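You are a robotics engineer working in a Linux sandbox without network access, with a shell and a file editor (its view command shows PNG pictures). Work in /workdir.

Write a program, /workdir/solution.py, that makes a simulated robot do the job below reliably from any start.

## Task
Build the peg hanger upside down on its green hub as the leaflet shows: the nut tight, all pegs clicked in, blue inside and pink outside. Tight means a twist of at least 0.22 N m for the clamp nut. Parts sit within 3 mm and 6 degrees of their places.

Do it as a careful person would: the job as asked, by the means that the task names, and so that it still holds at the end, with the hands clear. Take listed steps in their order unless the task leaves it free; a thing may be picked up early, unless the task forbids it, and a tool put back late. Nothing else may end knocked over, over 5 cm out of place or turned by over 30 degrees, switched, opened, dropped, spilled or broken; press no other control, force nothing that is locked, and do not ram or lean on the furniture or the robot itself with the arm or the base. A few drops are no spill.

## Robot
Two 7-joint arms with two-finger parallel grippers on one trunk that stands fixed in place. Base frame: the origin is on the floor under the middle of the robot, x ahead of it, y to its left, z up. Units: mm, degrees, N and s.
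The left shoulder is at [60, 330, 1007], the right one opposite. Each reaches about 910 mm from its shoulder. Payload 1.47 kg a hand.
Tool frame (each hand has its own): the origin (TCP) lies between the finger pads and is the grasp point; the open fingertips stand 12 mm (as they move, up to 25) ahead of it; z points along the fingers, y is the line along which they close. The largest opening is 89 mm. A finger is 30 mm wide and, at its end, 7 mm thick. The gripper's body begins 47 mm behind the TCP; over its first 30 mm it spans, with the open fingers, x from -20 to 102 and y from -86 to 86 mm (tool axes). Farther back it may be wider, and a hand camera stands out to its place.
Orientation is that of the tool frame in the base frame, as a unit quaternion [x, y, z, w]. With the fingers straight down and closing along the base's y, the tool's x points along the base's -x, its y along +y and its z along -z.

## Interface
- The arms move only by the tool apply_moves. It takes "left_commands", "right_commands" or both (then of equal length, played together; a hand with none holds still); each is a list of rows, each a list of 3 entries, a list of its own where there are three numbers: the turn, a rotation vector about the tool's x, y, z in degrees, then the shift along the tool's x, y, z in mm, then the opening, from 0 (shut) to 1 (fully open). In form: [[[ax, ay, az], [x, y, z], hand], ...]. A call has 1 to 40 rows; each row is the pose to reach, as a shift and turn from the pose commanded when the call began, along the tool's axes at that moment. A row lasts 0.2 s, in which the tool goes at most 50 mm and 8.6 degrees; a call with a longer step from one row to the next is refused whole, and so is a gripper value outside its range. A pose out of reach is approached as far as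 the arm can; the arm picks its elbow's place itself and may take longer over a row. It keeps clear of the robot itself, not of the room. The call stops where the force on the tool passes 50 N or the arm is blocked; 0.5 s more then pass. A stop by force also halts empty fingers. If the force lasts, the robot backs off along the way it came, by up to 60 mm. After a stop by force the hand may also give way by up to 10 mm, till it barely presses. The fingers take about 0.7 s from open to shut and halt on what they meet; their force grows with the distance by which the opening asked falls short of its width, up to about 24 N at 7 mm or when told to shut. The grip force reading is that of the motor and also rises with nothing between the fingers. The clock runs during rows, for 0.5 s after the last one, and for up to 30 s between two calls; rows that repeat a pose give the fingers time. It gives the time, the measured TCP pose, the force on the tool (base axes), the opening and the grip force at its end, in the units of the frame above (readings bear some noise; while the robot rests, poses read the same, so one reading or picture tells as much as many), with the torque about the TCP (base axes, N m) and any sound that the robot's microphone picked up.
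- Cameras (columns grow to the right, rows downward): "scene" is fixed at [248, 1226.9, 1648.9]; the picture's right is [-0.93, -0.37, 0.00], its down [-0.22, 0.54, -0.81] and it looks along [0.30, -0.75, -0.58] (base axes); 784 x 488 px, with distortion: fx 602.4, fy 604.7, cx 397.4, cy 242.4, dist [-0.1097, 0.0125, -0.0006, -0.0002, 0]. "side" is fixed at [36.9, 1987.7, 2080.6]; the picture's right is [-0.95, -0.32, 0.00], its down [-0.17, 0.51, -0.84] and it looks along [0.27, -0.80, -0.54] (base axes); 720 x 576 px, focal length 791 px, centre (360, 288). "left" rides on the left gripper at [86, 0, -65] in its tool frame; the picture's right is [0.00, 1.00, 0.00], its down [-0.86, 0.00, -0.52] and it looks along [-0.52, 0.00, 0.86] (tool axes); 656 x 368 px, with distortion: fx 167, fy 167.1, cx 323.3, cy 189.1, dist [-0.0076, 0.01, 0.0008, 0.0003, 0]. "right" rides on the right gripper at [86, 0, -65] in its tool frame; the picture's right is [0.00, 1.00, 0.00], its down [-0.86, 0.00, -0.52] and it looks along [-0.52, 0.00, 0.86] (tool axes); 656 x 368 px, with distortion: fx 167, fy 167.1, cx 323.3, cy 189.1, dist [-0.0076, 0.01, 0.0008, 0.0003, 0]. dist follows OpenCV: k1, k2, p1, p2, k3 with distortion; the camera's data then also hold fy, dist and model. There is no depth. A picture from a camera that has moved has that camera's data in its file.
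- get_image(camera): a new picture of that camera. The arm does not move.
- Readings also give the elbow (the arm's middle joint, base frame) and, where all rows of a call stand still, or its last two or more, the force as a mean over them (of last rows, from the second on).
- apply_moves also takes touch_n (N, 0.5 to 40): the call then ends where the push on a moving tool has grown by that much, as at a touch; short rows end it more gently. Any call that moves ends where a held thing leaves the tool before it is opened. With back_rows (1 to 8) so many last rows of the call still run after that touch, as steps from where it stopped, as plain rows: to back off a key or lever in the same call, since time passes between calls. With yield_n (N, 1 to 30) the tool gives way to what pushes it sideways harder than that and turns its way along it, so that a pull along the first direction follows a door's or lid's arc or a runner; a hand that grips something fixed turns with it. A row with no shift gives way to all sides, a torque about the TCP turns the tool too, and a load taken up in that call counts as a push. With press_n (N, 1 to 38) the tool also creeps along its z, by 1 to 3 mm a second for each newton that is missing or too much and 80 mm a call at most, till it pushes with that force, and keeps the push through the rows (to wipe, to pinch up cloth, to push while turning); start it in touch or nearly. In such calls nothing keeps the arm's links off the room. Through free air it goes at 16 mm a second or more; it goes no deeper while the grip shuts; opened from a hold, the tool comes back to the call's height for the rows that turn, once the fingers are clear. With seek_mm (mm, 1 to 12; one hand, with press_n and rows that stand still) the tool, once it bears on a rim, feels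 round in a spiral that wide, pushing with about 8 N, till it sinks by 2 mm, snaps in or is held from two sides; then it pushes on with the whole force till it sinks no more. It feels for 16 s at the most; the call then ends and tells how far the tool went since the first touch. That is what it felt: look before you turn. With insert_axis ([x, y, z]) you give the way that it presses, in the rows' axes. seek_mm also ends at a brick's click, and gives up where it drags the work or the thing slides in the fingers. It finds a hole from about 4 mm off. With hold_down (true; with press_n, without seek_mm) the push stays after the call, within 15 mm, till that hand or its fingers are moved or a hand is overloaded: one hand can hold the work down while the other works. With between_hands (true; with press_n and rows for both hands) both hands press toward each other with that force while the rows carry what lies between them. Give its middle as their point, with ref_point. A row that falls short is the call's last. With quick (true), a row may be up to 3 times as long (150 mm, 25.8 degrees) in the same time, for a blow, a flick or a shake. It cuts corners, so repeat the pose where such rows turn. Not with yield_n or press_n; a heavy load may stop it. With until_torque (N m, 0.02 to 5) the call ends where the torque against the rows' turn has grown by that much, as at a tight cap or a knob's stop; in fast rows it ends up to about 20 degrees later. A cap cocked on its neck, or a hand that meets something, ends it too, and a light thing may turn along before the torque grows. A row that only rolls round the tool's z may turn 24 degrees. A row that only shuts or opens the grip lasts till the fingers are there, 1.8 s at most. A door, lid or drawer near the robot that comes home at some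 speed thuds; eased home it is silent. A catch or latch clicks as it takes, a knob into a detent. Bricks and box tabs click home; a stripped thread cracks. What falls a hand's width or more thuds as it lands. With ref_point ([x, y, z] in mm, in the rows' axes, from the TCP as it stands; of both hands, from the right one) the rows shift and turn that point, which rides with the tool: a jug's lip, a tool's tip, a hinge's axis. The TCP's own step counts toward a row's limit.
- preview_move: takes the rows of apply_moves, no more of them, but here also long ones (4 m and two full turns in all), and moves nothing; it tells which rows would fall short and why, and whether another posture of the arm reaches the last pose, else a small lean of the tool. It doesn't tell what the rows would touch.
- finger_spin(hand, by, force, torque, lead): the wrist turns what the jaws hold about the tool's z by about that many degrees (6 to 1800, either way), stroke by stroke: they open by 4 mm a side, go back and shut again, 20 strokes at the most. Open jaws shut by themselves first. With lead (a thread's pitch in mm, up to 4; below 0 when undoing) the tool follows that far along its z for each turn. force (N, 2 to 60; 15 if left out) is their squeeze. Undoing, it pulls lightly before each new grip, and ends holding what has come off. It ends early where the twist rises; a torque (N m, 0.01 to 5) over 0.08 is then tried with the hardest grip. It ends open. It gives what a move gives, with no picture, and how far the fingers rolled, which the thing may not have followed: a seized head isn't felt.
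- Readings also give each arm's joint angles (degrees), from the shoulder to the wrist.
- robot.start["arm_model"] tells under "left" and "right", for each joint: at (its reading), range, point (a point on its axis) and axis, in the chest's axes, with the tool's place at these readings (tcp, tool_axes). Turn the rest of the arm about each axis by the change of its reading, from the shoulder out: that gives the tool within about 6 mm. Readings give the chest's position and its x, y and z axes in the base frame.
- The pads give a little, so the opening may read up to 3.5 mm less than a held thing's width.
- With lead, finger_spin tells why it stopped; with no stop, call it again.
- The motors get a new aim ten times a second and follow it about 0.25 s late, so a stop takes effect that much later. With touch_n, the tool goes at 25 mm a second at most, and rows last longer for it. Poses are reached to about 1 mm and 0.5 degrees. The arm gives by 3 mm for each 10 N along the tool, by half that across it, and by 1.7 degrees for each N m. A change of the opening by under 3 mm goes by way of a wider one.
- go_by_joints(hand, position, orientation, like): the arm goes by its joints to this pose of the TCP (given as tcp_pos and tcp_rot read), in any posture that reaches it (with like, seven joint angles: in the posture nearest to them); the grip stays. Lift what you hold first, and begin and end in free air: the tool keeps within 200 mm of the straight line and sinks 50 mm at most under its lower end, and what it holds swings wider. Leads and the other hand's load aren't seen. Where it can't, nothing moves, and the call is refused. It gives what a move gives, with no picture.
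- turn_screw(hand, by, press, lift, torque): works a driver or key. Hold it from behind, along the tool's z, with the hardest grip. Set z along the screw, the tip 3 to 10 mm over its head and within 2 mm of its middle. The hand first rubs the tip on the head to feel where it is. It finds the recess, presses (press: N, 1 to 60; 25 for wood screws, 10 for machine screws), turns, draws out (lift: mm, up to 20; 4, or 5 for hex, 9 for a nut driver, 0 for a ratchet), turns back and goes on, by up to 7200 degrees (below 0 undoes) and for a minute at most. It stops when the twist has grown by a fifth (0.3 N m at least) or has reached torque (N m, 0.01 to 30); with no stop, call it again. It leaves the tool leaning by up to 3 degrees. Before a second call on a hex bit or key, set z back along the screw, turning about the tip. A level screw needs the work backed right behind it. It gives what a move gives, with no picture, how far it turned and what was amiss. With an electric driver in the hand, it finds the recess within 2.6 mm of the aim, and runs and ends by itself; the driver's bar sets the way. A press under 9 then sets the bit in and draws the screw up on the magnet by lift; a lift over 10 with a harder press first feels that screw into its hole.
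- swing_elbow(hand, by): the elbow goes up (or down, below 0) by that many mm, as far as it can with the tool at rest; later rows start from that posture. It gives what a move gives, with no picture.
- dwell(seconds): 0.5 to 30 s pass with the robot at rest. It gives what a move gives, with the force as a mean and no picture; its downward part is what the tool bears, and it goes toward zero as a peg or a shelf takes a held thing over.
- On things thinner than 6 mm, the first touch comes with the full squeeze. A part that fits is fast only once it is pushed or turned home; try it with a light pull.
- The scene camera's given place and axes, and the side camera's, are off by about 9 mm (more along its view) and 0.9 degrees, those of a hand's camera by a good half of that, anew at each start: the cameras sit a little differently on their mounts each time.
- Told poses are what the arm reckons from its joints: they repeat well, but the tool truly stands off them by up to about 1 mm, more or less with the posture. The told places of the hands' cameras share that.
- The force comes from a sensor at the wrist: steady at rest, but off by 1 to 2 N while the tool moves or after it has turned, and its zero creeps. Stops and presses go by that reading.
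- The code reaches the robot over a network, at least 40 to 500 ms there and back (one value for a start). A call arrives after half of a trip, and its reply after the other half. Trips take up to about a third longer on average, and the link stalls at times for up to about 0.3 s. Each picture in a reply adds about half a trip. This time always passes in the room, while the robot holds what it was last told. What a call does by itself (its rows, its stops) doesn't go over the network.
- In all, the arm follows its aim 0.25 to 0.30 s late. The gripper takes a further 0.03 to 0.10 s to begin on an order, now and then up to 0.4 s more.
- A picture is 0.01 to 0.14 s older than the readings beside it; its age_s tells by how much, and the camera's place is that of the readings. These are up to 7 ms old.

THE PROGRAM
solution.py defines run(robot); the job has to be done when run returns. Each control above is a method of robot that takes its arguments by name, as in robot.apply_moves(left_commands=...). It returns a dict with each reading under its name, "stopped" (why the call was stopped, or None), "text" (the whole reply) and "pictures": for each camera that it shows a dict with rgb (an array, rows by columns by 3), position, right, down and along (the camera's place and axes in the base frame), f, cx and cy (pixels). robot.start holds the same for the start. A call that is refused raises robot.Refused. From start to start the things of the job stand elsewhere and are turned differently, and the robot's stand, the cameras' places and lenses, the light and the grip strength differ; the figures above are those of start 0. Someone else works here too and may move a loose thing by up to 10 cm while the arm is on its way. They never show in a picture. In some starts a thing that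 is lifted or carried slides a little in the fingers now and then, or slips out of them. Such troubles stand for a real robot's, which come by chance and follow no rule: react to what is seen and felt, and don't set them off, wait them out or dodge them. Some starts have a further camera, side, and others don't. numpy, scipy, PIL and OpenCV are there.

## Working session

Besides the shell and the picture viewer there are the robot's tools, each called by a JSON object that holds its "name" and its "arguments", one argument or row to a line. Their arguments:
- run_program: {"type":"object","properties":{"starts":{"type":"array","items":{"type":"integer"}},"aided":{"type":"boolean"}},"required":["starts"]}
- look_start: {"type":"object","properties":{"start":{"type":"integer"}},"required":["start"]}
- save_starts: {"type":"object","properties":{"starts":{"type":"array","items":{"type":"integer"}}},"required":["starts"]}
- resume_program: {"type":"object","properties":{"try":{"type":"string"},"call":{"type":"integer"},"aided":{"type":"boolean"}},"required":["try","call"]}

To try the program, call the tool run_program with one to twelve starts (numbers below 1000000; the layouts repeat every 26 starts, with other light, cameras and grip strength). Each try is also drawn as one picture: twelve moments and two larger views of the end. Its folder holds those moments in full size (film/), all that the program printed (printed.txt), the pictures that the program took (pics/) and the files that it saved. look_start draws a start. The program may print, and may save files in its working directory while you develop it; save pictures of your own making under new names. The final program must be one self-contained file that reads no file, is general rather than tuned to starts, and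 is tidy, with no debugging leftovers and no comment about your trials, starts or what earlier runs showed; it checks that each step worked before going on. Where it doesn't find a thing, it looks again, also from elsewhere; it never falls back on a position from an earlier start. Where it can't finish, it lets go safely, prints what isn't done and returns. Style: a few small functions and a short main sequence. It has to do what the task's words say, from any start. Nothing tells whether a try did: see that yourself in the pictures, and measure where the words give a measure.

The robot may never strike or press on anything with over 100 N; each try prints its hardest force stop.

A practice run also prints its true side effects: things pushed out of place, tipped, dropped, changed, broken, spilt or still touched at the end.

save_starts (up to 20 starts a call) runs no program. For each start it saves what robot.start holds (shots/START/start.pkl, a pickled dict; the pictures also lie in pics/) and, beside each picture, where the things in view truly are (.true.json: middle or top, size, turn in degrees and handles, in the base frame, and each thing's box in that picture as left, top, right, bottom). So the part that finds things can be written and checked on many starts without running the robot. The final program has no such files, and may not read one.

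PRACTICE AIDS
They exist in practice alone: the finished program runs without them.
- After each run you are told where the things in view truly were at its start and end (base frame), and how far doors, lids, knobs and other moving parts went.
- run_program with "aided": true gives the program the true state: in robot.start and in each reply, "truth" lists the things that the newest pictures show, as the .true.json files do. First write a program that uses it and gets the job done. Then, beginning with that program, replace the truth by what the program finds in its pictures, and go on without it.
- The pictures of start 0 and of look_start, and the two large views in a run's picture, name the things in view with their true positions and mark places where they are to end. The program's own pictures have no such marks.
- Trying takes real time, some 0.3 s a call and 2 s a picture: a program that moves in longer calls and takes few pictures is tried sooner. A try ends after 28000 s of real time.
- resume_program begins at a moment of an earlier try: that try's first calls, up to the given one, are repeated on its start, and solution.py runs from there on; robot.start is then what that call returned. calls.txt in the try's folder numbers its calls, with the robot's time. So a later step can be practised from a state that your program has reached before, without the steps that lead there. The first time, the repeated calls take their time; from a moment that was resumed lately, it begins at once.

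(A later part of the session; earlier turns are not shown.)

{"name": "run_program", "arguments": {
  "starts": [0,1,2,3,7,9,11,12,16,20,22,23],
  "aided": true
}}

```text
start 0: the program ran to its end; ended at 1497 s after 787 calls; force stops 0; side effects: none; picture: runs/032_start0/film.png
truly, at the start (base frame, mm): hanger arm middle [537.0, 418.0, 727.0], turned 44.0 degrees; hanger arm middle [597.0, 323.0, 727.0], turned 175.0 degrees; hanger arm middle [500.0, 210.0, 727.0], turned 75.0 degrees; hanger arm middle [718.0, 401.0, 727.0], turned 175.0 degrees; hanger arm middle [779.0, 285.0, 727.0], turned 51.0 degrees; swivel peg middle [532.0, -185.0, 767.0], turned 0.0 degrees; swivel peg middle [580.0, -185.0, 767.0], turned 0.0 degrees; swivel peg middle [628.0, -245.0, 767.0], turned 0.0 degrees; swivel peg middle [676.0, -185.0, 767.0], turned 0.0 degrees; swivel peg middle [532.0, -245.0, 767.0], turned 0.0 degrees; swivel peg middle [724.0, -245.0, 767.0], turned 0.0 degrees; swivel peg middle [628.0, -185.0, 767.0], turned 0.0 degrees; swivel peg middle [724.0, -185.0, 767.0], turned 0.0 degrees; swivel peg middle [676.0, -245.0, 767.0], turned 0.0 degrees; swivel peg middle [580.0, -245.0, 767.0], turned 0.0 degrees; clamp nut middle [588.0, -83.0, 731.0], turned 47.0 degrees
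truly, at the end (base frame, mm): hanger arm middle [567.0, 154.0, 801.0], turned 145.0 degrees; hanger arm middle [567.0, 45.0, 801.0], turned -144.0 degrees; hanger arm middle [671.0, 11.0, 801.0], turned -72.0 degrees; hanger arm middle [671.0, 189.0, 801.0], turned 73.0 degrees; hanger arm middle [736.0, 100.0, 801.0], turned 1.0 degrees; swivel peg middle [673.0, 195.0, 840.0], turned 72.0 degrees; swivel peg middle [690.0, 250.0, 840.0], turned 72.0 degrees; swivel peg middle [561.0, 158.0, 840.0], turned 144.0 degrees; swivel peg middle [514.0, 192.0, 840.0], turned 144.0 degrees; swivel peg middle [561.0, 41.0, 840.0], turned 36.0 degrees; swivel peg middle [691.0, -50.0, 840.0], turned -72.0 degrees; swivel peg middle [742.0, 100.0, 840.0], turned 0.0 degrees; swivel peg middle [515.0, 6.0, 840.0], turned 36.0 degrees; swivel peg middle [673.0, 5.0, 840.0], turned -72.0 degrees; swivel peg middle [800.0, 101.0, 840.0], turned 0.0 degrees; clamp nut middle [643.0, 100.0, 817.0], turned 35.0 degrees
Looking again: a part slipped out of the fingers.
The peg hanger is built.
END hub None arms 5 nut [817.0] pegs 10 outer [0.4, 0.3, -0.0, 0.4, 0.4] tilt 0

start 1: the program ran to its end; ended at 1869 s after 986 calls; force stops 0; side effects: none; picture: runs/032_start1/film.png
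truly, at the start (base frame, mm): hanger arm middle [475.0, 412.0, 727.0], turned 70.0 degrees; hanger arm middle [578.0, 201.0, 727.0], turned -100.0 degrees; hanger arm middle [622.0, 415.0, 727.0], turned 157.0 degrees; hanger arm middle [780.0, 361.0, 727.0], turned 108.0 degrees; hanger arm middle [753.0, 191.0, 727.0], turned -99.0 degrees; swivel peg middle [532.0, -235.0, 767.0], turned 0.0 degrees; swivel peg middle [580.0, -235.0, 767.0], turned 0.0 degrees; swivel peg middle [628.0, -295.0, 767.0], turned 0.0 degrees; swivel peg middle [676.0, -235.0, 767.0], turned 0.0 degrees; swivel peg middle [532.0, -295.0, 767.0], turned 0.0 degrees; swivel peg middle [724.0, -295.0, 767.0], turned 0.0 degrees; swivel peg middle [628.0, -235.0, 767.0], turned 0.0 degrees; swivel peg middle [724.0, -235.0, 767.0], turned 0.0 degrees; swivel peg middle [676.0, -295.0, 767.0], turned 0.0 degrees; swivel peg middle [580.0, -295.0, 767.0], turned 0.0 degrees; clamp nut middle [572.0, -91.0, 731.0], turned 21.0 degrees
truly, at the end (base frame, mm): hanger arm middle [672.0, -38.0, 801.0], turned -72.0 degrees; hanger arm middle [673.0, 139.0, 801.0], turned 72.0 degrees; hanger arm middle [568.0, 107.0, 801.0], turned 143.0 degrees; hanger arm middle [567.0, -4.0, 801.0], turned -145.0 degrees; hanger arm middle [736.0, 49.0, 801.0], turned 0.0 degrees; swivel peg middle [743.0, 49.0, 840.0], turned 1.0 degrees; swivel peg middle [801.0, 49.0, 840.0], turned -2.0 degrees; swivel peg middle [674.0, -44.0, 840.0], turned -72.0 degrees; swivel peg middle [517.0, 146.0, 840.0], turned 144.0 degrees; swivel peg middle [675.0, 145.0, 840.0], turned 72.0 degrees; swivel peg middle [514.0, -41.0, 840.0], turned -144.0 degrees; swivel peg middle [561.0, -7.0, 840.0], turned 35.0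 degrees; swivel peg middle [692.0, -99.0, 840.0], turned 110.0 degrees; swivel peg middle [563.0, 111.0, 840.0], turned 143.0 degrees; swivel peg middle [693.0, 200.0, 840.0], turned 71.0 degrees; clamp nut middle [643.0, 50.0, 817.0], turned 14.0 degrees
Looking again: the pink peg doesn't go into its place.
Looking again: no pink peg is found within reach.
The peg hanger is built.
END hub None arms 5 nut [817.0] pegs 10 outer [-0.4, -1.2, -0.7, 0.2, -0.5] tilt 0

start 2: the program ran to its end; ended at 1218 s after 648 calls; force stops 0; side effects: none; picture: runs/032_start2/film.png
truly, at the start (base frame, mm): hanger arm middle [378.0, 383.0, 727.0], turned 81.0 degrees; hanger arm middle [451.0, 347.0, 727.0], turned 94.0 degrees; hanger arm middle [501.0, 318.0, 727.0], turned -95.0 degrees; hanger arm middle [586.0, 279.0, 727.0], turned 97.0 degrees; hanger arm middle [479.0, 130.0, 727.0], turned 1.0 degrees; swivel peg middle [432.0, -285.0, 767.0], turned 0.0 degrees; swivel peg middle [480.0, -285.0, 767.0], turned 0.0 degrees; swivel peg middle [528.0, -345.0, 767.0], turned 0.0 degrees; swivel peg middle [576.0, -285.0, 767.0], turned 0.0 degrees; swivel peg middle [432.0, -345.0, 767.0], turned 0.0 degrees; swivel peg middle [624.0, -345.0, 767.0], turned 0.0 degrees; swivel peg middle [528.0, -285.0, 767.0], turned 0.0 degrees; swivel peg middle [624.0, -285.0, 767.0], turned 0.0 degrees; swivel peg middle [576.0, -345.0, 767.0], turned 0.0 degrees; swivel peg middle [480.0, -345.0, 767.0], turned 0.0 degrees; clamp nut middle [464.0, -173.0, 731.0], turned 25.0 degrees
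truly, at the end (base frame, mm): hanger arm middle [468.0, -56.0, 801.0], turned -143.0 degrees; hanger arm middle [572.0, -89.0, 801.0], turned -72.0 degrees; hanger arm middle [571.0, 89.0, 801.0], turned 73.0 degrees; hanger arm middle [637.0, 0.0, 801.0], turned 1.0 degrees; hanger arm middle [467.0, 55.0, 801.0], turned 144.0 degrees; swivel peg middle [462.0, -60.0, 840.0], turned 36.0 degrees; swivel peg middle [701.0, 1.0, 840.0], turned -178.0 degrees; swivel peg middle [462.0, 59.0, 840.0], turned 145.0 degrees; swivel peg middle [416.0, -94.0, 840.0], turned 37.0 degrees; swivel peg middle [573.0, 95.0, 840.0], turned 72.0 degrees; swivel peg middle [415.0, 92.0, 840.0], turned 144.0 degrees; swivel peg middle [574.0, -95.0, 840.0], turned -72.0 degrees; swivel peg middle [592.0, -150.0, 840.0], turned -73.0 degrees; swivel peg middle [643.0, 0.0, 840.0], turned 0.0 degrees; swivel peg middle [591.0, 150.0, 840.0], turned -107.0 degrees; clamp nut middle [543.0, 0.0, 817.0], turned 9.0 degrees
Looking again: the hanger arm isn't where it was.
The peg hanger is built.
END hub None arms 5 nut [817.0] pegs 10 outer [0.3, 0.7, 0.2, 0.3, -0.0] tilt 0

start 3: the program did not end by itself; ended at 288 s after 189 calls; force stops 0; side effects: none; picture: runs/032_start3/film.png
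truly, at the start (base frame, mm): hanger arm middle [339.0, 467.0, 727.0], turned 19.0 degrees; hanger arm middle [399.0, 168.0, 727.0], turned 178.0 degrees; hanger arm middle [380.0, 262.0, 727.0], turned -6.0 degrees; hanger arm middle [562.0, 181.0, 727.0], turned 37.0 degrees; hanger arm middle [491.0, 327.0, 727.0], turned -97.0 degrees; swivel peg middle [332.0, -235.0, 767.0], turned 0.0 degrees; swivel peg middle [380.0, -235.0, 767.0], turned 0.0 degrees; swivel peg middle [428.0, -295.0, 767.0], turned 0.0 degrees; swivel peg middle [476.0, -235.0, 767.0], turned 0.0 degrees; swivel peg middle [332.0, -295.0, 767.0], turned 0.0 degrees; swivel peg middle [524.0, -295.0, 767.0], turned 0.0 degrees; swivel peg middle [428.0, -235.0, 767.0], turned 0.0 degrees; swivel peg middle [524.0, -235.0, 767.0], turned 0.0 degrees; swivel peg middle [476.0, -295.0, 767.0], turned 0.0 degrees; swivel peg middle [380.0, -295.0, 767.0], turned 0.0 degrees; clamp nut middle [693.0, 9.0, 731.0], turned -32.0 degrees
truly, at the end (base frame, mm): hanger arm middle [339.0, 467.0, 727.0], turned 19.0 degrees; hanger arm middle [399.0, 168.0, 727.0], turned 178.0 degrees; hanger arm middle [380.0, 262.0, 727.0], turned -6.0 degrees; hanger arm middle [562.0, 181.0, 727.0], turned 37.0 degrees; hanger arm middle [491.0, 327.0, 727.0], turned -97.0 degrees; swivel peg middle [332.0, -235.0, 767.0], turned 0.0 degrees; swivel peg middle [380.0, -235.0, 767.0], turned 0.0 degrees; swivel peg middle [428.0, -295.0, 767.0], turned 0.0 degrees; swivel peg middle [476.0, -235.0, 767.0], turned 0.0 degrees; swivel peg middle [332.0, -295.0, 767.0], turned 0.0 degrees; swivel peg middle [524.0, -295.0, 767.0], turned 0.0 degrees; swivel peg middle [428.0, -235.0, 767.0], turned 0.0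 degrees; swivel peg middle [524.0, -235.0, 767.0], turned 0.0 degrees; swivel peg middle [476.0, -295.0, 767.0], turned 0.0 degrees; swivel peg middle [380.0, -295.0, 767.0], turned 0.0 degrees; clamp nut middle [693.0, 9.0, 731.0], turned -32.0 degrees

start 7: the program ran to its end; ended at 1325 s after 642 calls; force stops 0; side effects: none; picture: runs/032_start7/film.png
truly, at the start (base frame, mm): hanger arm middle [608.0, 346.0, 727.0], turned -7.0 degrees; hanger arm middle [869.0, 300.0, 727.0], turned 87.0 degrees; hanger arm middle [611.0, 167.0, 727.0], turned -60.0 degrees; hanger arm middle [732.0, 339.0, 727.0], turned 91.0 degrees; hanger arm middle [806.0, 216.0, 727.0], turned 77.0 degrees; swivel peg middle [582.0, -285.0, 767.0], turned 0.0 degrees; swivel peg middle [630.0, -285.0, 767.0], turned 0.0 degrees; swivel peg middle [678.0, -345.0, 767.0], turned 0.0 degrees; swivel peg middle [726.0, -285.0, 767.0], turned 0.0 degrees; swivel peg middle [582.0, -345.0, 767.0], turned 0.0 degrees; swivel peg middle [774.0, -345.0, 767.0], turned 0.0 degrees; swivel peg middle [678.0, -285.0, 767.0], turned 0.0 degrees; swivel peg middle [774.0, -285.0, 767.0], turned 0.0 degrees; swivel peg middle [726.0, -345.0, 767.0], turned 0.0 degrees; swivel peg middle [630.0, -345.0, 767.0], turned 0.0 degrees; clamp nut middle [573.0, 21.0, 731.0], turned 97.0 degrees
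truly, at the end (base frame, mm): hanger arm middle [722.0, -88.0, 801.0], turned -71.0 degrees; hanger arm middle [617.0, 56.0, 801.0], turned 144.0 degrees; hanger arm middle [786.0, 0.0, 801.0], turned 0.0 degrees; hanger arm middle [721.0, 89.0, 801.0], turned 72.0 degrees; hanger arm middle [617.0, -54.0, 801.0], turned -144.0 degrees; swivel peg middle [792.0, 0.0, 840.0], turned -2.0 degrees; swivel peg middle [742.0, -149.0, 840.0], turned -72.0 degrees; swivel peg middle [612.0, -58.0, 840.0], turned 36.0 degrees; swivel peg middle [565.0, -92.0, 840.0], turned 36.0 degrees; swivel peg middle [723.0, 95.0, 840.0], turned 72.0 degrees; swivel peg middle [565.0, 94.0, 840.0], turned 143.0 degrees; swivel peg middle [724.0, -94.0, 840.0], turned -72.0 degrees; swivel peg middle [741.0, 151.0, 840.0], turned 71.0 degrees; swivel peg middle [612.0, 60.0, 840.0], turned 143.0 degrees; swivel peg middle [850.0, 0.0, 840.0], turned 1.0 degrees; clamp nut middle [693.0, 1.0, 817.0], turned 67.0 degrees
Looking again: a part slipped out of the fingers.
The peg hanger is built.
END hub None arms 5 nut [817.0] pegs 10 outer [0.2, -0.2, -0.2, 0.3, -0.1] tilt 0

start 9: the program ran to its end; ended at 1158 s after 632 calls; force stops 0; side effects: none; picture: runs/032_start9/film.png
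truly, at the start (base frame, mm): hanger arm middle [481.0, 486.0, 727.0], turned 85.0 degrees; hanger arm middle [582.0, 331.0, 727.0], turned -177.0 degrees; hanger arm middle [560.0, 465.0, 727.0], turned 72.0 degrees; hanger arm middle [662.0, 518.0, 727.0], turned 98.0 degrees; hanger arm middle [766.0, 410.0, 727.0], turned -81.0 degrees; swivel peg middle [532.0, -135.0, 767.0], turned 0.0 degrees; swivel peg middle [580.0, -135.0, 767.0], turned 0.0 degrees; swivel peg middle [628.0, -195.0, 767.0], turned 0.0 degrees; swivel peg middle [676.0, -135.0, 767.0], turned 0.0 degrees; swivel peg middle [532.0, -195.0, 767.0], turned 0.0 degrees; swivel peg middle [724.0, -195.0, 767.0], turned 0.0 degrees; swivel peg middle [628.0, -135.0, 767.0], turned 0.0 degrees; swivel peg middle [724.0, -135.0, 767.0], turned 0.0 degrees; swivel peg middle [676.0, -195.0, 767.0], turned 0.0 degrees; swivel peg middle [580.0, -195.0, 767.0], turned 0.0 degrees; clamp nut middle [610.0, 33.0, 731.0], turned 153.0 degrees
truly, at the end (base frame, mm): hanger arm middle [568.0, 95.0, 801.0], turned -144.0 degrees; hanger arm middle [672.0, 62.0, 801.0], turned -72.0 degrees; hanger arm middle [737.0, 151.0, 801.0], turned 0.0 degrees; hanger arm middle [671.0, 240.0, 801.0], turned 73.0 degrees; hanger arm middle [568.0, 206.0, 801.0], turned 144.0 degrees; swivel peg middle [674.0, 56.0, 840.0], turned -72.0 degrees; swivel peg middle [690.0, 302.0, 840.0], turned 73.0 degrees; swivel peg middle [673.0, 246.0, 840.0], turned 72.0 degrees; swivel peg middle [516.0, 244.0, 840.0], turned 144.0 degrees; swivel peg middle [563.0, 209.0, 840.0], turned 144.0 degrees; swivel peg middle [516.0, 57.0, 840.0], turned 36.0 degrees; swivel peg middle [743.0, 151.0, 840.0], turned 0.0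 degrees; swivel peg middle [692.0, 1.0, 840.0], turned 108.0 degrees; swivel peg middle [562.0, 91.0, 840.0], turned 36.0 degrees; swivel peg middle [801.0, 151.0, 840.0], turned 1.0 degrees; clamp nut middle [643.0, 151.0, 817.0], turned 81.0 degrees
The peg hanger is built.
END hub None arms 5 nut [817.0] pegs 10 outer [0.6, -0.4, 0.5, 0.3, 0.1] tilt 0

start 11: the program ran to its end; ended at 1252 s after 657 calls; force stops 0; side effects: none; picture: runs/032_start11/film.png
truly, at the start (base frame, mm): hanger arm middle [497.0, 388.0, 727.0], turned 91.0 degrees; hanger arm middle [713.0, 118.0, 727.0], turned -166.0 degrees; hanger arm middle [590.0, 267.0, 727.0], turned -13.0 degrees; hanger arm middle [832.0, 352.0, 727.0], turned 91.0 degrees; hanger arm middle [802.0, 235.0, 727.0], turned 174.0 degrees; swivel peg middle [582.0, -285.0, 767.0], turned 0.0 degrees; swivel peg middle [630.0, -285.0, 767.0], turned 0.0 degrees; swivel peg middle [678.0, -345.0, 767.0], turned 0.0 degrees; swivel peg middle [726.0, -285.0, 767.0], turned 0.0 degrees; swivel peg middle [582.0, -345.0, 767.0], turned 0.0 degrees; swivel peg middle [774.0, -345.0, 767.0], turned 0.0 degrees; swivel peg middle [678.0, -285.0, 767.0], turned 0.0 degrees; swivel peg middle [774.0, -285.0, 767.0], turned 0.0 degrees; swivel peg middle [726.0, -345.0, 767.0], turned 0.0 degrees; swivel peg middle [630.0, -345.0, 767.0], turned 0.0 degrees; clamp nut middle [659.0, -468.0, 731.0], turned -142.0 degrees
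truly, at the end (base frame, mm): hanger arm middle [722.0, 89.0, 801.0], turned 72.0 degrees; hanger arm middle [617.0, -54.0, 801.0], turned -144.0 degrees; hanger arm middle [721.0, -88.0, 801.0], turned -72.0 degrees; hanger arm middle [786.0, 0.0, 801.0], turned 0.0 degrees; hanger arm middle [618.0, 55.0, 801.0], turned 144.0 degrees; swivel peg middle [724.0, 95.0, 840.0], turned 72.0 degrees; swivel peg middle [741.0, -150.0, 840.0], turned -72.0 degrees; swivel peg middle [613.0, 59.0, 840.0], turned 144.0 degrees; swivel peg middle [565.0, -92.0, 840.0], turned -144.0 degrees; swivel peg middle [793.0, 0.0, 840.0], turned -1.0 degrees; swivel peg middle [851.0, 1.0, 840.0], turned 2.0 degrees; swivel peg middle [723.0, -95.0, 840.0], turned -72.0 degrees; swivel peg middle [743.0, 151.0, 840.0], turned 72.0 degrees; swivel peg middle [612.0, -58.0, 840.0], turned 36.0 degrees; swivel peg middle [566.0, 93.0, 840.0], turned 144.0 degrees; clamp nut middle [693.0, 0.0, 817.0], turned -161.0 degrees
Looking again: a part slipped out of the fingers.
Looking again: the hanger arm isn't where it was.
The peg hanger is built.
END hub None arms 5 nut [817.0] pegs 10 outer [-0.3, -0.1, 0.1, -0.4, -0.0] tilt 0

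start 12: the program ran to its end; ended at 1631 s after 817 calls; force stops 0; side effects: none; picture: runs/032_start12/film.png
truly, at the start (base frame, mm): hanger arm middle [476.0, 253.0, 727.0], turned 97.0 degrees; hanger arm middle [733.0, 113.0, 727.0], turned 76.0 degrees; hanger arm middle [471.0, 489.0, 727.0], turned -102.0 degrees; hanger arm middle [609.0, 190.0, 727.0], turned -22.0 degrees; hanger arm middle [679.0, 347.0, 727.0], turned -44.0 degrees; swivel peg middle [532.0, -235.0, 767.0], turned 0.0 degrees; swivel peg middle [580.0, -235.0, 767.0], turned 0.0 degrees; swivel peg middle [628.0, -295.0, 767.0], turned 0.0 degrees; swivel peg middle [676.0, -235.0, 767.0], turned 0.0 degrees; swivel peg middle [532.0, -295.0, 767.0], turned 0.0 degrees; swivel peg middle [724.0, -295.0, 767.0], turned 0.0 degrees; swivel peg middle [628.0, -235.0, 767.0], turned 0.0 degrees; swivel peg middle [724.0, -235.0, 767.0], turned 0.0 degrees; swivel peg middle [676.0, -295.0, 767.0], turned 0.0 degrees; swivel peg middle [580.0, -295.0, 767.0], turned 0.0 degrees; clamp nut middle [615.0, -120.0, 731.0], turned 47.0 degrees
truly, at the end (base frame, mm): hanger arm middle [672.0, -38.0, 801.0], turned -72.0 degrees; hanger arm middle [568.0, -4.0, 801.0], turned -144.0 degrees; hanger arm middle [672.0, 139.0, 801.0], turned 72.0 degrees; hanger arm middle [736.0, 50.0, 801.0], turned 0.0 degrees; hanger arm middle [567.0, 105.0, 801.0], turned 145.0 degrees; swivel peg middle [674.0, 145.0, 840.0], turned 72.0 degrees; swivel peg middle [693.0, 200.0, 840.0], turned 72.0 degrees; swivel peg middle [562.0, -8.0, 840.0], turned 36.0 degrees; swivel peg middle [801.0, 50.0, 840.0], turned 0.0 degrees; swivel peg middle [674.0, -44.0, 840.0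], turned -70.0 degrees; swivel peg middle [514.0, 142.0, 840.0], turned 145.0 degrees; swivel peg middle [743.0, 50.0, 840.0], turned 0.0 degrees; swivel peg middle [692.0, -99.0, 840.0], turned -72.0 degrees; swivel peg middle [561.0, 109.0, 840.0], turned 145.0 degrees; swivel peg middle [516.0, -43.0, 840.0], turned 36.0 degrees; clamp nut middle [643.0, 50.0, 817.0], turned 33.0 degrees
Looking again: the fingers didn't get hold of the hanger arm.
Looking again: a part slipped out of the fingers.
The peg hanger is built.
END hub None arms 5 nut [817.0] pegs 10 outer [-0.6, -0.2, 0.6, 0.2, 0.4] tilt 0

start 16: the program ran to its end; ended at 1493 s after 789 calls; force stops 0; side effects: none; picture: runs/032_start16/film.png
truly, at the start (base frame, mm): hanger arm middle [523.0, 516.0, 727.0], turned 98.0 degrees; hanger arm middle [541.0, 364.0, 727.0], turned -158.0 degrees; hanger arm middle [665.0, 454.0, 727.0], turned 87.0 degrees; hanger arm middle [742.0, 123.0, 727.0], turned 89.0 degrees; hanger arm middle [774.0, 331.0, 727.0], turned 85.0 degrees; swivel peg middle [532.0, -235.0, 767.0], turned 0.0 degrees; swivel peg middle [580.0, -235.0, 767.0], turned 0.0 degrees; swivel peg middle [628.0, -295.0, 767.0], turned 0.0 degrees; swivel peg middle [676.0, -235.0, 767.0], turned 0.0 degrees; swivel peg middle [532.0, -295.0, 767.0], turned 0.0 degrees; swivel peg middle [724.0, -295.0, 767.0], turned 0.0 degrees; swivel peg middle [628.0, -235.0, 767.0], turned 0.0 degrees; swivel peg middle [724.0, -235.0, 767.0], turned 0.0 degrees; swivel peg middle [676.0, -295.0, 767.0], turned 0.0 degrees; swivel peg middle [580.0, -295.0, 767.0], turned 0.0 degrees; clamp nut middle [564.0, 181.0, 731.0], turned 57.0 degrees
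truly, at the end (base frame, mm): hanger arm middle [736.0, 51.0, 801.0], turned 0.0 degrees; hanger arm middle [672.0, -38.0, 801.0], turned -72.0 degrees; hanger arm middle [568.0, 106.0, 801.0], turned 144.0 degrees; hanger arm middle [568.0, -4.0, 801.0], turned -144.0 degrees; hanger arm middle [673.0, 140.0, 801.0], turned 72.0 degrees; swivel peg middle [743.0, 51.0, 840.0], turned 1.0 degrees; swivel peg middle [801.0, 51.0, 840.0], turned 0.0 degrees; swivel peg middle [674.0, -44.0, 840.0], turned -73.0 degrees; swivel peg middle [692.0, -100.0, 840.0], turned -72.0 degrees; swivel peg middle [563.0, -8.0, 840.0], turned 36.0 degrees; swivel peg middle [515.0, 143.0, 840.0], turned 143.0 degrees; swivel peg middle [675.0, 146.0, 840.0], turned 71.0 degrees; swivel peg middle [516.0, -42.0, 840.0], turned 36.0 degrees; swivel peg middle [562.0, 109.0, 840.0], turned 144.0 degrees; swivel peg middle [693.0, 201.0, 840.0], turned -108.0 degrees; clamp nut middle [643.0, 50.0, 817.0], turned 9.0 degrees
Looking again: the hanger arm doesn't go into its place.
The peg hanger is built.
END hub None arms 5 nut [817.0] pegs 10 outer [0.1, -0.0, 0.2, 0.1, -0.3] tilt 0

start 20: the program ran to its end; ended at 1374 s after 722 calls; force stops 0; side effects: none; picture: runs/032_start20/film.png
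truly, at the start (base frame, mm): hanger arm middle [563.0, 252.0, 727.0], turned 51.0 degrees; hanger arm middle [693.0, 343.0, 727.0], turned 66.0 degrees; hanger arm middle [862.0, 359.0, 727.0], turned -89.0 degrees; hanger arm middle [578.0, 521.0, 727.0], turned 146.0 degrees; hanger arm middle [780.0, 313.0, 727.0], turned -105.0 degrees; swivel peg middle [582.0, -185.0, 767.0], turned 0.0 degrees; swivel peg middle [630.0, -185.0, 767.0], turned 0.0 degrees; swivel peg middle [678.0, -245.0, 767.0], turned 0.0 degrees; swivel peg middle [726.0, -185.0, 767.0], turned 0.0 degrees; swivel peg middle [582.0, -245.0, 767.0], turned 0.0 degrees; swivel peg middle [774.0, -245.0, 767.0], turned 0.0 degrees; swivel peg middle [678.0, -185.0, 767.0], turned 0.0 degrees; swivel peg middle [774.0, -185.0, 767.0], turned 0.0 degrees; swivel peg middle [726.0, -245.0, 767.0], turned 0.0 degrees; swivel peg middle [630.0, -245.0, 767.0], turned 0.0 degrees; clamp nut middle [575.0, -76.0, 731.0], turned -91.0 degrees
truly, at the end (base frame, mm): hanger arm middle [619.0, 157.0, 801.0], turned 143.0 degrees; hanger arm middle [787.0, 99.0, 801.0], turned -1.0 degrees; hanger arm middle [723.0, 189.0, 801.0], turned 72.0 degrees; hanger arm middle [721.0, 11.0, 801.0], turned -72.0 degrees; hanger arm middle [617.0, 47.0, 801.0], turned -145.0 degrees; swivel peg middle [725.0, 196.0, 840.0], turned 72.0 degrees; swivel peg middle [744.0, 251.0, 840.0], turned 72.0 degrees; swivel peg middle [614.0, 161.0, 840.0], turned 162.0 degrees; swivel peg middle [852.0, 98.0, 840.0], turned -1.0 degrees; swivel peg middle [723.0, 5.0, 840.0], turned -71.0 degrees; swivel peg middle [741.0, -50.0, 840.0], turned 89.0 degrees; swivel peg middle [794.0, 99.0, 840.0], turned -1.0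 degrees; swivel peg middle [564.0, 10.0, 840.0], turned 36.0 degrees; swivel peg middle [611.0, 43.0, 840.0], turned 35.0 degrees; swivel peg middle [568.0, 196.0, 840.0], turned -37.0 degrees; clamp nut middle [693.0, 100.0, 817.0], turned -95.0 degrees
The peg hanger is built.
END hub None arms 5 nut [817.0] pegs 10 outer [-0.5, -0.6, -0.3, -1.3, -1.6] tilt 0

start 22: the program ran to its end; ended at 1491 s after 681 calls; force stops 0; side effects: none; picture: runs/032_start22/film.png
truly, at the start (base frame, mm): hanger arm middle [588.0, 280.0, 727.0], turned 49.0 degrees; hanger arm middle [708.0, 125.0, 727.0], turned -82.0 degrees; hanger arm middle [712.0, 340.0, 727.0], turned 80.0 degrees; hanger arm middle [815.0, 259.0, 727.0], turned -60.0 degrees; hanger arm middle [823.0, -139.0, 727.0], turned -124.0 degrees; swivel peg middle [582.0, -335.0, 767.0], turned 0.0 degrees; swivel peg middle [630.0, -335.0, 767.0], turned 0.0 degrees; swivel peg middle [678.0, -395.0, 767.0], turned 0.0 degrees; swivel peg middle [726.0, -335.0, 767.0], turned 0.0 degrees; swivel peg middle [582.0, -395.0, 767.0], turned 0.0 degrees; swivel peg middle [774.0, -395.0, 767.0], turned 0.0 degrees; swivel peg middle [678.0, -335.0, 767.0], turned 0.0 degrees; swivel peg middle [774.0, -335.0, 767.0], turned 0.0 degrees; swivel peg middle [726.0, -395.0, 767.0], turned 0.0 degrees; swivel peg middle [630.0, -395.0, 767.0], turned 0.0 degrees; clamp nut middle [544.0, -29.0, 731.0], turned -120.0 degrees
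truly, at the end (base frame, mm): hanger arm middle [723.0, 39.0, 801.0], turned 72.0 degrees; hanger arm middle [617.0, -105.0, 801.0], turned -144.0 degrees; hanger arm middle [617.0, 5.0, 801.0], turned 144.0 degrees; hanger arm middle [787.0, -50.0, 801.0], turned 0.0 degrees; hanger arm middle [722.0, -139.0, 801.0], turned -72.0 degrees; swivel peg middle [793.0, -50.0, 840.0], turned 0.0 degrees; swivel peg middle [851.0, -50.0, 840.0], turned -1.0 degrees; swivel peg middle [612.0, 9.0, 840.0], turned 144.0 degrees; swivel peg middle [742.0, 100.0, 840.0], turned 72.0 degrees; swivel peg middle [612.0, -109.0, 840.0], turned -143.0 degrees; swivel peg middle [742.0, -200.0, 840.0], turned -72.0 degrees; swivel peg middle [725.0, 45.0, 840.0], turned 72.0 degrees; swivel peg middle [565.0, -143.0, 840.0], turned -144.0 degrees; swivel peg middle [724.0, -145.0, 840.0], turned -72.0 degrees; swivel peg middle [565.0, 43.0, 840.0], turned 144.0 degrees; clamp nut middle [693.0, -50.0, 817.0], turned -161.0 degrees
Looking again: the hanger arm isn't where it was.
Looking again: a part slipped out of the fingers.
The peg hanger is built.
END hub None arms 5 nut [817.0] pegs 10 outer [0.0, -0.2, 0.2, 0.0, -0.1] tilt 0

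start 23: the program ran to its end; ended at 3628 s after 2016 calls; force stops 0; side effects: none; picture: runs/032_start23/film.png
truly, at the start (base frame, mm): hanger arm middle [457.0, 316.0, 727.0], turned 99.0 degrees; hanger arm middle [607.0, 376.0, 727.0], turned -86.0 degrees; hanger arm middle [546.0, 414.0, 727.0], turned -75.0 degrees; hanger arm middle [781.0, 175.0, 727.0], turned -103.0 degrees; hanger arm middle [728.0, 351.0, 727.0], turned 118.0 degrees; swivel peg middle [532.0, -235.0, 767.0], turned 0.0 degrees; swivel peg middle [580.0, -235.0, 767.0], turned 0.0 degrees; swivel peg middle [628.0, -295.0, 767.0], turned 0.0 degrees; swivel peg middle [676.0, -235.0, 767.0], turned 0.0 degrees; swivel peg middle [532.0, -295.0, 767.0], turned 0.0 degrees; swivel peg middle [724.0, -295.0, 767.0], turned 0.0 degrees; swivel peg middle [628.0, -235.0, 767.0], turned 0.0 degrees; swivel peg middle [724.0, -235.0, 767.0], turned 0.0 degrees; swivel peg middle [676.0, -295.0, 767.0], turned 0.0 degrees; swivel peg middle [580.0, -295.0, 767.0], turned 0.0 degrees; clamp nut middle [542.0, 51.0, 731.0], turned 91.0 degrees
truly, at the end (base frame, mm): hanger arm middle [736.0, 50.0, 801.0], turned 0.0 degrees; hanger arm middle [566.0, 105.0, 801.0], turned 145.0 degrees; hanger arm middle [567.0, -5.0, 801.0], turned -143.0 degrees; hanger arm middle [670.0, 140.0, 801.0], turned 73.0 degrees; hanger arm middle [671.0, -38.0, 801.0], turned -72.0 degrees; swivel peg middle [672.0, 146.0, 840.0], turned 73.0 degrees; swivel peg middle [534.0, 12.0, 727.0], turned -157.0 degrees; swivel peg middle [562.0, -9.0, 840.0], turned 36.0 degrees; swivel peg middle [691.0, -99.0, 840.0], turned -72.0 degrees; swivel peg middle [673.0, -44.0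, 840.0], turned -71.0 degrees; swivel peg middle [514.0, 142.0, 840.0], turned 145.0 degrees; swivel peg middle [742.0, 50.0, 840.0], turned 0.0 degrees; swivel peg middle [515.0, -43.0, 840.0], turned 36.0 degrees; swivel peg middle [561.0, 109.0, 840.0], turned 144.0 degrees; swivel peg middle [689.0, 201.0, 840.0], turned 73.0 degrees; clamp nut middle [643.0, 51.0, 817.0], turned 80.0 degrees
Looking again: a part slipped out of the fingers.
Looking again: a part slipped out of the fingers.
Looking again: a part slipped out of the fingers.
Looking again: no pink peg is found within reach.
Looking again: no pink peg is found within reach.
Looking again: no pink peg is found within reach.
Looking again: no pink peg is found within reach.
Looking again: no pink peg is found within reach.
Looking again: no pink peg is found within reach.
Looking again: no pink peg is found within reach.
Looking again: no pink peg is found within reach.
Stopped: a pink peg couldn't be fitted. Not fitted: 1 x pink peg
END hub None arms 5 nut [817.0] pegs 9 outer [0.0, 0.6, 0.4, 0.7] tilt 0
```

```bash
cd /workdir; ls -la runs/032_start3; cat runs/032_start3/printed.txt; tail -25 runs/032_start3/trace.txt | cut -c1-260; tail -3 runs/032_start3/calls.txt
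```

```text
total 1520
drwxr-xr-x  4 agent agent    4096 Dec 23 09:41 .
drwxr-xr-x 89 agent agent    4096 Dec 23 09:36 ..
-rw-r--r--  1 agent agent    4380 Jan  1  1970 calls.txt
drwxr-xr-x  2 agent agent    4096 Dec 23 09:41 film
-rw-r--r--  1 agent agent 1432620 Jan  1  1970 film.png
drwxr-xr-x  2 agent agent    4096 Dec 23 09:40 pics
-rw-r--r--  1 agent agent       0 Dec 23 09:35 printed.txt
-rw-r--r--  1 agent agent   83900 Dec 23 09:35 solution.py
-rw-r--r--  1 agent agent   12063 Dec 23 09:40 trace.txt
167 237.6 go_by l   [436.1, 153.0, 855.2] F [2.6, 0.4, 1.1] w 89.0 ['JOINTS [-6.0, 0.0, 6.0, -0.0, -1.0, -0.0, 1.0]'] 
168 239.6 go_by l   [456.5, 110.8, 873.4] F [2.1, 0.1, 1.1] w 89.0 ['JOINTS [-7.0, -0.0, 7.0, 0.0, -1.0, -0.0, 1.0]'] 
169 240.6 apply l 2r  [457.0, 111.6, 851.1] F [1.9, -0.2, 1.3] w 89.0  
170 pic left 40 
171 242.4 go_by l   [498.1, 102.4, 857.6] F [2.8, 0.3, 1.8] w 89.0  
172 243.9 go_by l   [534.3, 100.4, 860.1] F [3.0, 0.0, 1.7] w 89.0  
173 pic left 41 
   # coarse blue 0.62 ERR [-0.2  0.8  5.2] yaw -18.4 tilt 0
174 268.6 go_by l   [499.8, 358.0, 988.4] F [2.8, 0.0, 2.2] w 89.0 ['JOINTS [10.0, 0.0, -10.0, -0.0, -0.0, -0.0, 0.0]'] cpu 22.2
175 271.0 go_by l   [330.6, 519.5, 1056.5] F [2.2, -0.1, 2.1] w 89.0  
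176 273.6 go_by r   [369.9, -424.7, 988.3] F [-0.2, 0.4, -2.1] w 89.0  
177 275.4 go_by r   [364.8, -328.7, 921.8] F [-0.1, 0.3, -1.9] w 89.0  
178 277.3 go_by r   [323.1, -253.2, 860.2] F [0.1, 0.5, -1.4] w 89.0  
179 pic right 42 
180 279.1 go_by r   [342.9, -245.2, 863.4] F [-0.1, 0.5, -2.2] w 89.0  
181 280.7 go_by r   [364.5, -238.0, 856.3] F [0.0, 0.7, -2.5] w 89.0  
182 pic right 43 
183 282.4 go_by r   [328.6, -235.8, 880.7] F [-0.1, 0.8, -2.4] w 89.0  
184 pic right 44 
185 284.1 go_by r   [333.6, -218.7, 861.1] F [-0.1, 0.7, -2.1] w 89.0  
186 pic right 45 
187 285.9 go_by r   [323.4, -222.2, 861.2] F [0.2, 0.3, -1.6] w 89.0  
188 287.5 go_by r   [313.1, -225.9, 860.1] F [0.2, 0.6, -1.0] w 89.0  
189 pic right 46 
   # fine 0.67 True rest 0 [-0.9, -0.7, -0.6] ERR [-0.2 -0.   0.4] yaw 1.0 tilt 0
187 285.9 s go_by_joints
188 287.5 s go_by_joints
189 287.6 s get_image
```

```bash
cd /workdir && grep -n -E "TROUBLE|NUDGE|coarse|fine|shown|taking over|PLAN pink|PLAN blue|pressed" runs/032_start23/trace.txt | cut -c1-250 | head -70
```

```text
415:   # PLAN blue rest 0 cost 3 right at [ 627.4 -234.1  726.7] grip [ 0.  0. 54.] tilt 24 side 0 slant [ 0. -0.  0.] exit [0. 0. 0.] goal [741.7  50.6 798.2   0.1]
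440:   # PLAN blue rest 0 cost 1 left at [ 531.7 -234.3  726.7] grip [ 0.  0. 54.] tilt 8 side 0 slant [-0. -0.  0.] exit [0. 0. 0.] goal [672.3 146.  798.2  72.9]
464:   # PLAN blue rest 0 cost 0 right at [ 675.3 -294.2  726.7] grip [ 0.  0. 54.] tilt 0 side 0 slant [ 0. -0. -0.] exit [0. 0. 0.] goal [560.9 109.4 798.2 144.6]
491:   # PLAN blue rest 0 cost 0 right at [ 627.4 -294.2  726.7] grip [ 0.  0. 54.] tilt 0 side 0 slant [ 0.  0. -0.] exit [0. 0. 0.] goal [561.8  -7.7 798.2  36.4]
513:   # PLAN blue rest 0 cost 0 right at [ 531.8 -294.3  726.7] grip [ 0.  0. 54.] tilt 0 side 0 slant [-0.  0. -0.] exit [0. 0. 0.] goal [673.1 -44.2 798.2 -71.9]
577:   # PLAN pink rest 0 cost 7 right at [ 578.9 -294.4  726.7] grip [ 0.  0. 62.] tilt 40 side 0 slant [-0.  0.  0.] exit [0. 0. 0.] goal [689.6 200.9 798.2  72.9]
599:   # PLAN pink rest 0 cost 3 left at [ 579.  -234.3  726.7] grip [ 0.  0. 54.] tilt 24 side 0 slant [0. 0. 0.] exit [0. 0. 0.] goal [799.9  50.5 798.2   0.3]
612:   # TROUBLE a part slipped out of the fingers
727:   # coarse pink 0.64 ERR [-0.4 -0.6  0.4] yaw 21.9 tilt 91
744:   # fine 0.7 True rest 3 [-1.1, -1.0, -0.5] ERR [-0.5 -0.2 -0.3] yaw 0.5 tilt 91
745:   # coarse pink 0.6 ERR [-1.3  1.3  6. ] yaw -9.6 tilt 0
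764:   # fine 0.64 True rest 0 [-0.9, -0.8, -0.6] ERR [-1.1  1.1  0. ] yaw 9.7 tilt 0
767:   # PLAN pink rest 3 cost 9 right at [ 580.5 -195.9  727.5] grip [-0.   1.4 27. ] tilt -24 side 180 slant [-3.5 -2.9 17. ] exit [0. 0. 0.] goal [ 799.9   50.5  798.2 -179.7]
789:   # shown [-3.0, 0.0, 3.0, 0.0, -2.0, 0.0] 0.45 [-0.98, -0.03, 1.73, 0.0, 0.0, -0.0] [0.29, 0.69] ERR [-1.   0.3 -0.1] yaw 5.2 tilt 101
799:   # PLAN pink rest 3 cost 0 left at [ 553.6 -102.9  727.5] grip [-0.  -4.7 27.1] tilt 0 side 180 slant [-0.  0.  0.] exit [0. 0. 0.] goal [ 799.9   50.5  798.2 -159.7]
818:   # shown [-21.0, 0.0, 0.0, 0.0, -2.0, 0.0] 0.26 [2.69, 0.0, -0.89, 0.0, 0.93, -0.0] [0.3, 0.38] ERR [-0.8  1.1 -0.1] yaw -0.5 tilt 121
824:   # TROUBLE a part slipped out of the fingers
936:   # coarse pink 0.57 ERR [-2.2  1.5  7.6] yaw -6.9 tilt 0
954:   # fine 0.64 True rest 0 [-0.9, -0.8, -0.6] ERR [-1.   0.6  0. ] yaw 7.4 tilt 0
955:   # coarse pink -0.03 ERR [-2.3  0.   2.7] yaw 89.0 tilt 94
958:   # PLAN pink rest 0 cost 0 right at [ 723.7 -294.3  726.7] grip [ 0.  0. 54.] tilt 0 side 0 slant [ 0. -0. -0.] exit [0. 0. 0.] goal [512.5 141.9 798.2 144.8]
981:   # PLAN pink rest 0 cost 0 right at [ 675.1 -234.3  726.7] grip [ 0.  0. 54.] tilt 0 side 0 slant [0. 0. 0.] exit [0. 0. 0.] goal [514.9 -43.8 798.2  36.8]
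993:   # TROUBLE a part slipped out of the fingers
1105:   # coarse pink 0.52 ERR [-3.4  0.4  0.8] yaw -63.2 tilt 91
1127:   # fine 0.58 True rest 3 [-0.9, -0.8, -0.5] ERR [-0.4 -0.2 -0.3] yaw 0.1 tilt 91
1128:   # coarse pink 0.02 ERR [-2.7 -0.6  0.7] yaw 113.7 tilt 94
1131:   # PLAN pink rest 3 cost 11 left at [516.8 -52.9 727.5] grip [-0.   8.  26.9] tilt -58 side 180 slant [ 0. -0. 15.] exit [-34.6  20.    0. ] goal [690.7 -99.8 798.2 108.1]
1152:   # shown [0.0, 0.0, 3.0, 0.0, 2.0, 0.0] 0.27 [-0.36, -0.0, -0.63, 0.0, -3.31, -0.0] [0.12, 0.38] ERR [-1.2  0.4  0.8] yaw 3.5 tilt 77
1166:   # PLAN pink rest 3 cost 2 left at [ 560.7 -115.2  727.5] grip [-0.  -1.6 27. ] tilt 12 side 180 slant [ 0. -0.  0.] exit [0. 0. 0.] goal [690.7 -99.8 798.2 108.1]
1182:   # shown [-18.0, 0.0, 6.0, 0.0, -6.0, 0.0] 0.33 [0.5, -0.03, 0.17, -0.0, -1.27, 0.0] [0.42, 0.0] ERR [-0.5  0.1 -0.9] yaw -0.5 tilt 128
1191:   # taking over taker [0.0, 0.0, 72.0] [0.0, -0.0, -1.0] giver [0.03, 21.17, 22.09] [0.0, -0.98, 0.2]
1212:   # PLAN pink rest 0 cost 0 right at [ 723.1 -234.1  726.7] grip [ 0.  0. 54.] tilt 0 side 0 slant [ 0. -0.  0.] exit [0. 0. 0.] goal [514.9 -43.8 798.2  36.8]
1233:   # TROUBLE no pink peg is found within reach
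1351:   # coarse pink 0.03 ERR [-13.    8.3  15.9] yaw -31.2 tilt 94
1354:   # TROUBLE no pink peg is found within reach
1470:   # coarse pink 0.04 ERR [-13.7   8.3  15.8] yaw -33.4 tilt 94
1473:   # TROUBLE no pink peg is found within reach
1590:   # coarse pink 0.04 ERR [-13.2   8.2  16. ] yaw -31.7 tilt 94
1593:   # TROUBLE no pink peg is found within reach
1710:   # coarse pink 0.03 ERR [-14.    8.2  15.9] yaw -32.9 tilt 94
1713:   # TROUBLE no pink peg is found within reach
1829:   # coarse pink 0.04 ERR [-14.    8.5  16.1] yaw -30.8 tilt 94
1832:   # TROUBLE no pink peg is found within reach
1948:   # coarse pink 0.03 ERR [-13.1   8.4  15.9] yaw -31.2 tilt 94
1951:   # TROUBLE no pink peg is found within reach
2068:   # coarse pink 0.04 ERR [-14.    8.1  16.2] yaw -38.1 tilt 94
2071:   # TROUBLE no pink peg is found within reach
2187:   # coarse pink 0.02 ERR [-15.6   8.3  16. ] yaw -35.7 tilt 94
```

```bash
cd /workdir && dmesg 2>/dev/null | tail -5; cat /sys/fs/cgroup/memory.events 2>/dev/null; cat /sys/fs/cgroup/memory.max /sys/fs/cgroup/memory.peak 2>/dev/null; n=$(grep -n TROUBLE runs/032_start1/trace.txt | head -1 | cut -d: -f1); sed -n "$((n-48)),$((n+22))p" runs/032_start1/trace.txt | grep -v go_by | cut -c1-230; grep -n -E "TROUBLE|NUDGE|coarse|fine|shown|taking over|pressed" runs/032_start1/trace.txt | cut -c1-200
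```

```text
499 1030.5 apply l 1r  [578.7, -233.9, 781.2] F [-0.4, -0.6, 0.0] w 12.2  
500 1033.3 apply l 10r  [578.9, -233.7, 860.2] F [-0.3, -0.4, -0.9] w 12.2  
501 1034.8 apply l 2r  [578.3, -234.6, 920.7] F [-0.6, 0.1, 0.2] w 12.2  
503 1037.8 apply l 3r  [771.1, 49.4, 877.7] F [0.2, 0.0, -0.2] w 12.2  
504 pic left 81 
   # in hand pink ERR [-1.4 -0.5 -0.1] yaw 1.1 tilt 1
   # socket [-0.97, 2.73, 0.0, 0.0, 0.0, -0.0] [0.81] [-30.0, -0.06, 25.0]
505 1039.9 apply l 5r  [800.4, 52.1, 867.4] F [-0.1, 0.1, 0.4] w 12.2  
506 1043.2 apply l 21r {'touch_n': 5} [799.4, 52.1, 860.8] F [-0.2, -0.3, 0.1] w 11.9 ['stopped in row 13 (left hand): TOUCH'] 
507 1045.9 apply l 3r {'press_n': 4, 'seek_mm': 4} [799.2, 52.4, 853.2] F [-0.5, 0.3, 0.5] w 11.9 ['the left tool went since the first touch: [0.6, 0.2, -0.8]', 'heard: snap', 'stopped in row 3 (left hand): it sank and bears again
508 1047.0 apply l 1r  [799.2, 52.4, 853.1] F [-0.2, 0.5, -0.4] w 26.3  
509 1048.6 apply l 4r  [799.3, 52.3, 907.7] F [-0.1, -0.1, -0.7] w 26.3  
510 pic left 82 
   # sits pink 1 [0.07, 0.43, 0.0, 0.0, 0.0, -0.0] [0.29] ERR [-0.7 -0.3 -1.1] yaw 1.1 tilt 0
   # PLAN pink rest 0 cost 0 right at [ 723.2 -295.6  727.1] grip [ 0.  0. 54.] tilt 0 side 0 slant [0. 0. 0.] exit [0. 0. 0.] goal [514.1 142.4 798.6 144.2]
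511 1050.8 apply l 1r  [798.9, 51.7, 922.4] F [-0.3, 0.0, -0.7] w 26.3  
516 1060.8 apply r 2r  [723.0, -295.4, 841.2] F [-0.2, 0.3, -0.2] w 25.9  
517 pic right 83 
   # last look pink [13.48, 0.2, 0.0, 0.0, 0.0, 0.0] [0.34] ERR [12.6 -0.6  0.4] yaw -0.6 tilt 0
518 1065.3 apply r 17r {'touch_n': 5} [737.6, -295.8, 781.1] F [-0.1, -0.1, -0.2] w 25.9  
519 1066.4 apply r 1r  [737.4, -295.9, 781.5] F [0.3, 0.0, 0.1] w 11.9  
520 1069.2 apply r 10r  [736.3, -295.9, 861.0] F [0.5, -0.2, -0.4] w 11.9  
521 1071.2 apply r 4r  [736.0, -294.8, 965.8] F [0.1, 0.1, 0.1] w 11.9  
524 1078.4 apply r 5r  [521.7, 137.1, 878.4] F [0.1, -0.3, -0.1] w 11.9  
525 pic right 84 
   # in hand pink ERR [-10.6   6.7   2.3] yaw -0.0 tilt 1
   # socket [-0.22, 1.55, 0.0, 0.0, 0.0, 0.0] [1.0] [8.11, -5.85, 25.0]
526 1080.4 apply r 4r  [513.5, 142.0, 867.9] F [0.3, -0.6, -0.1] w 11.9  
527 1083.2 apply r 22r {'touch_n': 5} [513.0, 141.5, 863.3] F [0.4, -0.2, 0.9] w 11.9 ['stopped in row 11 (right hand): TOUCH'] 
528 1100.6 apply r 3r {'press_n': 4, 'seek_mm': 4} [513.1, 142.4, 863.1] F [-1.3, 0.3, 3.9] w 11.9 ['the right tool went since the first touch: [0.3, 0.8, 0.0]'] 
529 1102.0 apply r 3r  [512.8, 141.5, 880.3] F [-0.2, 0.0, 0.1] w 11.9  
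530 1103.0 apply r 1r  [512.8, 140.9, 892.3] F [0.0, -0.2, -0.4] w 11.9  
532 1105.2 apply r 1r  [520.5, 135.0, 878.6] F [-0.4, 0.0, -0.3] w 11.9  
533 pic right 85 
   # in hand pink ERR [-9.9  6.5  2.5] yaw 0.3 tilt 1
   # socket [0.43, -4.44, 0.0, 0.0, 0.0, -0.0] [1.0] [8.11, -5.85, 25.0]
534 1107.2 apply r 4r  [515.8, 145.9, 867.4] F [-0.5, 0.1, 0.2] w 11.9  
535 1110.2 apply r 20r {'touch_n': 5} [515.3, 145.2, 863.2] F [0.4, 0.3, 0.5] w 11.9 ['stopped in row 11 (right hand): TOUCH'] 
536 1127.5 apply r 3r {'press_n': 4, 'seek_mm': 4} [514.3, 143.0, 863.1] F [1.3, 0.0, 2.6] w 11.9 ['the right tool went since the first touch: [-0.9, -1.9, 0.0]'] 
537 1128.9 apply r 3r  [514.2, 143.0, 879.9] F [0.7, 0.3, -0.3] w 11.9  
   # TROUBLE the pink peg doesn't go into its place
542 1137.6 apply l 1r  [505.7, 88.5, 1046.5] F [0.4, 0.9, 0.3] w 88.9  
543 pic left 86 
   # shown [-12.0, 0.0, 12.0, 0.0, -2.0, 0.0] 0.31 [-12.09, -0.02, 12.16, -0.0, -0.78, 0.0] [0.1, 0.19] ERR [ 4.6  4.7 -6.9] yaw 2.2 tilt 53
550 1150.5 apply r 1r  [673.9, -296.5, 861.6] F [0.6, -0.1, -0.1] w 11.9  
551 1153.9 apply r 13r {'touch_n': 8} [674.3, -295.4, 801.5] F [0.2, 0.2, 0.0] w 11.9  
552 pic right 87 
   # in hand pink ERR [-12.1  -6.1   2.4] yaw -0.5 tilt 2
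553 1156.4 apply r 14r {'touch_n': 3} [675.5, -296.2, 793.3] F [0.3, 0.2, 0.6] w 11.9 ['stopped in row 8 (right hand): TOUCH'] 
554 1173.8 apply r 3r {'press_n': 3, 'seek_mm': 5} [669.9, -293.6, 793.3] F [-0.1, -1.0, 2.8] w 11.9 ['the right tool went since the first touch: [-5.1, 2.5, 0.0]'] 
555 1174.9 apply r 1r  [670.0, -292.5, 792.3] F [0.1, -0.4, 0.2] w 25.9  
556 1176.5 apply r 4r  [669.9, -292.4, 846.6] F [0.4, 0.3, 0.0] w 25.9  
557 1177.7 apply r 1r  [670.0, -292.6, 861.5] F [-0.2, -0.3, -0.4] w 25.9  
643:   # TROUBLE the pink peg doesn't go into its place
650:   # shown [-12.0, 0.0, 12.0, 0.0, -2.0, 0.0] 0.31 [-12.09, -0.02, 12.16, -0.0, -0.78, 0.0] [0.1, 0.19] ERR [ 4.6  4.7 -6.9] yaw 2.2 tilt 53
778:   # coarse pink 0.53 ERR [-0.1 -0.1  3.1] yaw -109.4 tilt 0
792:   # fine 0.66 True rest 0 [-0.8, -0.7, -0.5] ERR [-0.6  0.4  0.4] yaw -178.6 tilt 0
793:   # coarse pink 0.41 ERR [ 1.5  0.3 -0.2] yaw 16.6 tilt 91
816:   # fine 0.49 False rest 0 [-0.1, -0.1, -0.1] ERR [ 3.5 -4.3 18.8] yaw -131.6 tilt 91
817:   # coarse pink 0.44 ERR [ 1.8 -0.  -0. ] yaw 45.6 tilt 91
838:   # fine 0.47 False rest 0 [-0.2, -0.2, -0.1] ERR [ 4.8 -4.  21.6] yaw -57.3 tilt 91
839:   # coarse pink 0.46 ERR [2.  0.2 0.9] yaw 4.8 tilt 91
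865:   # fine 0.46 False rest 0 [-0.1, -0.1, -0.1] ERR [ 4.7 -3.5 18.4] yaw -152.0 tilt 91
916:   # TROUBLE no pink peg is found within reach
1034:   # coarse pink 0.58 ERR [ 1.9 -0.4 -2.4] yaw 17.3 tilt 91
1048:   # fine 0.57 True rest 3 [-1.0, -0.9, -0.5] ERR [-0.3 -0.5 -0.1] yaw 0.5 tilt 91
1071:   # shown [-15.0, 0.0, 0.0, 0.0, 2.0, 0.0] 0.3 [0.09, -0.11, 0.46, 0.0, 0.39, 0.0] [0.3, 0.19] ERR [ 0.3 -1.  -0.6] yaw 1.6 tilt 120
1081:   # taking over taker [0.0, 0.0, 72.0] [0.0, -0.0, -1.0] giver [0.11, 19.69, 26.58] [0.0, -1.0, 0.02]
```

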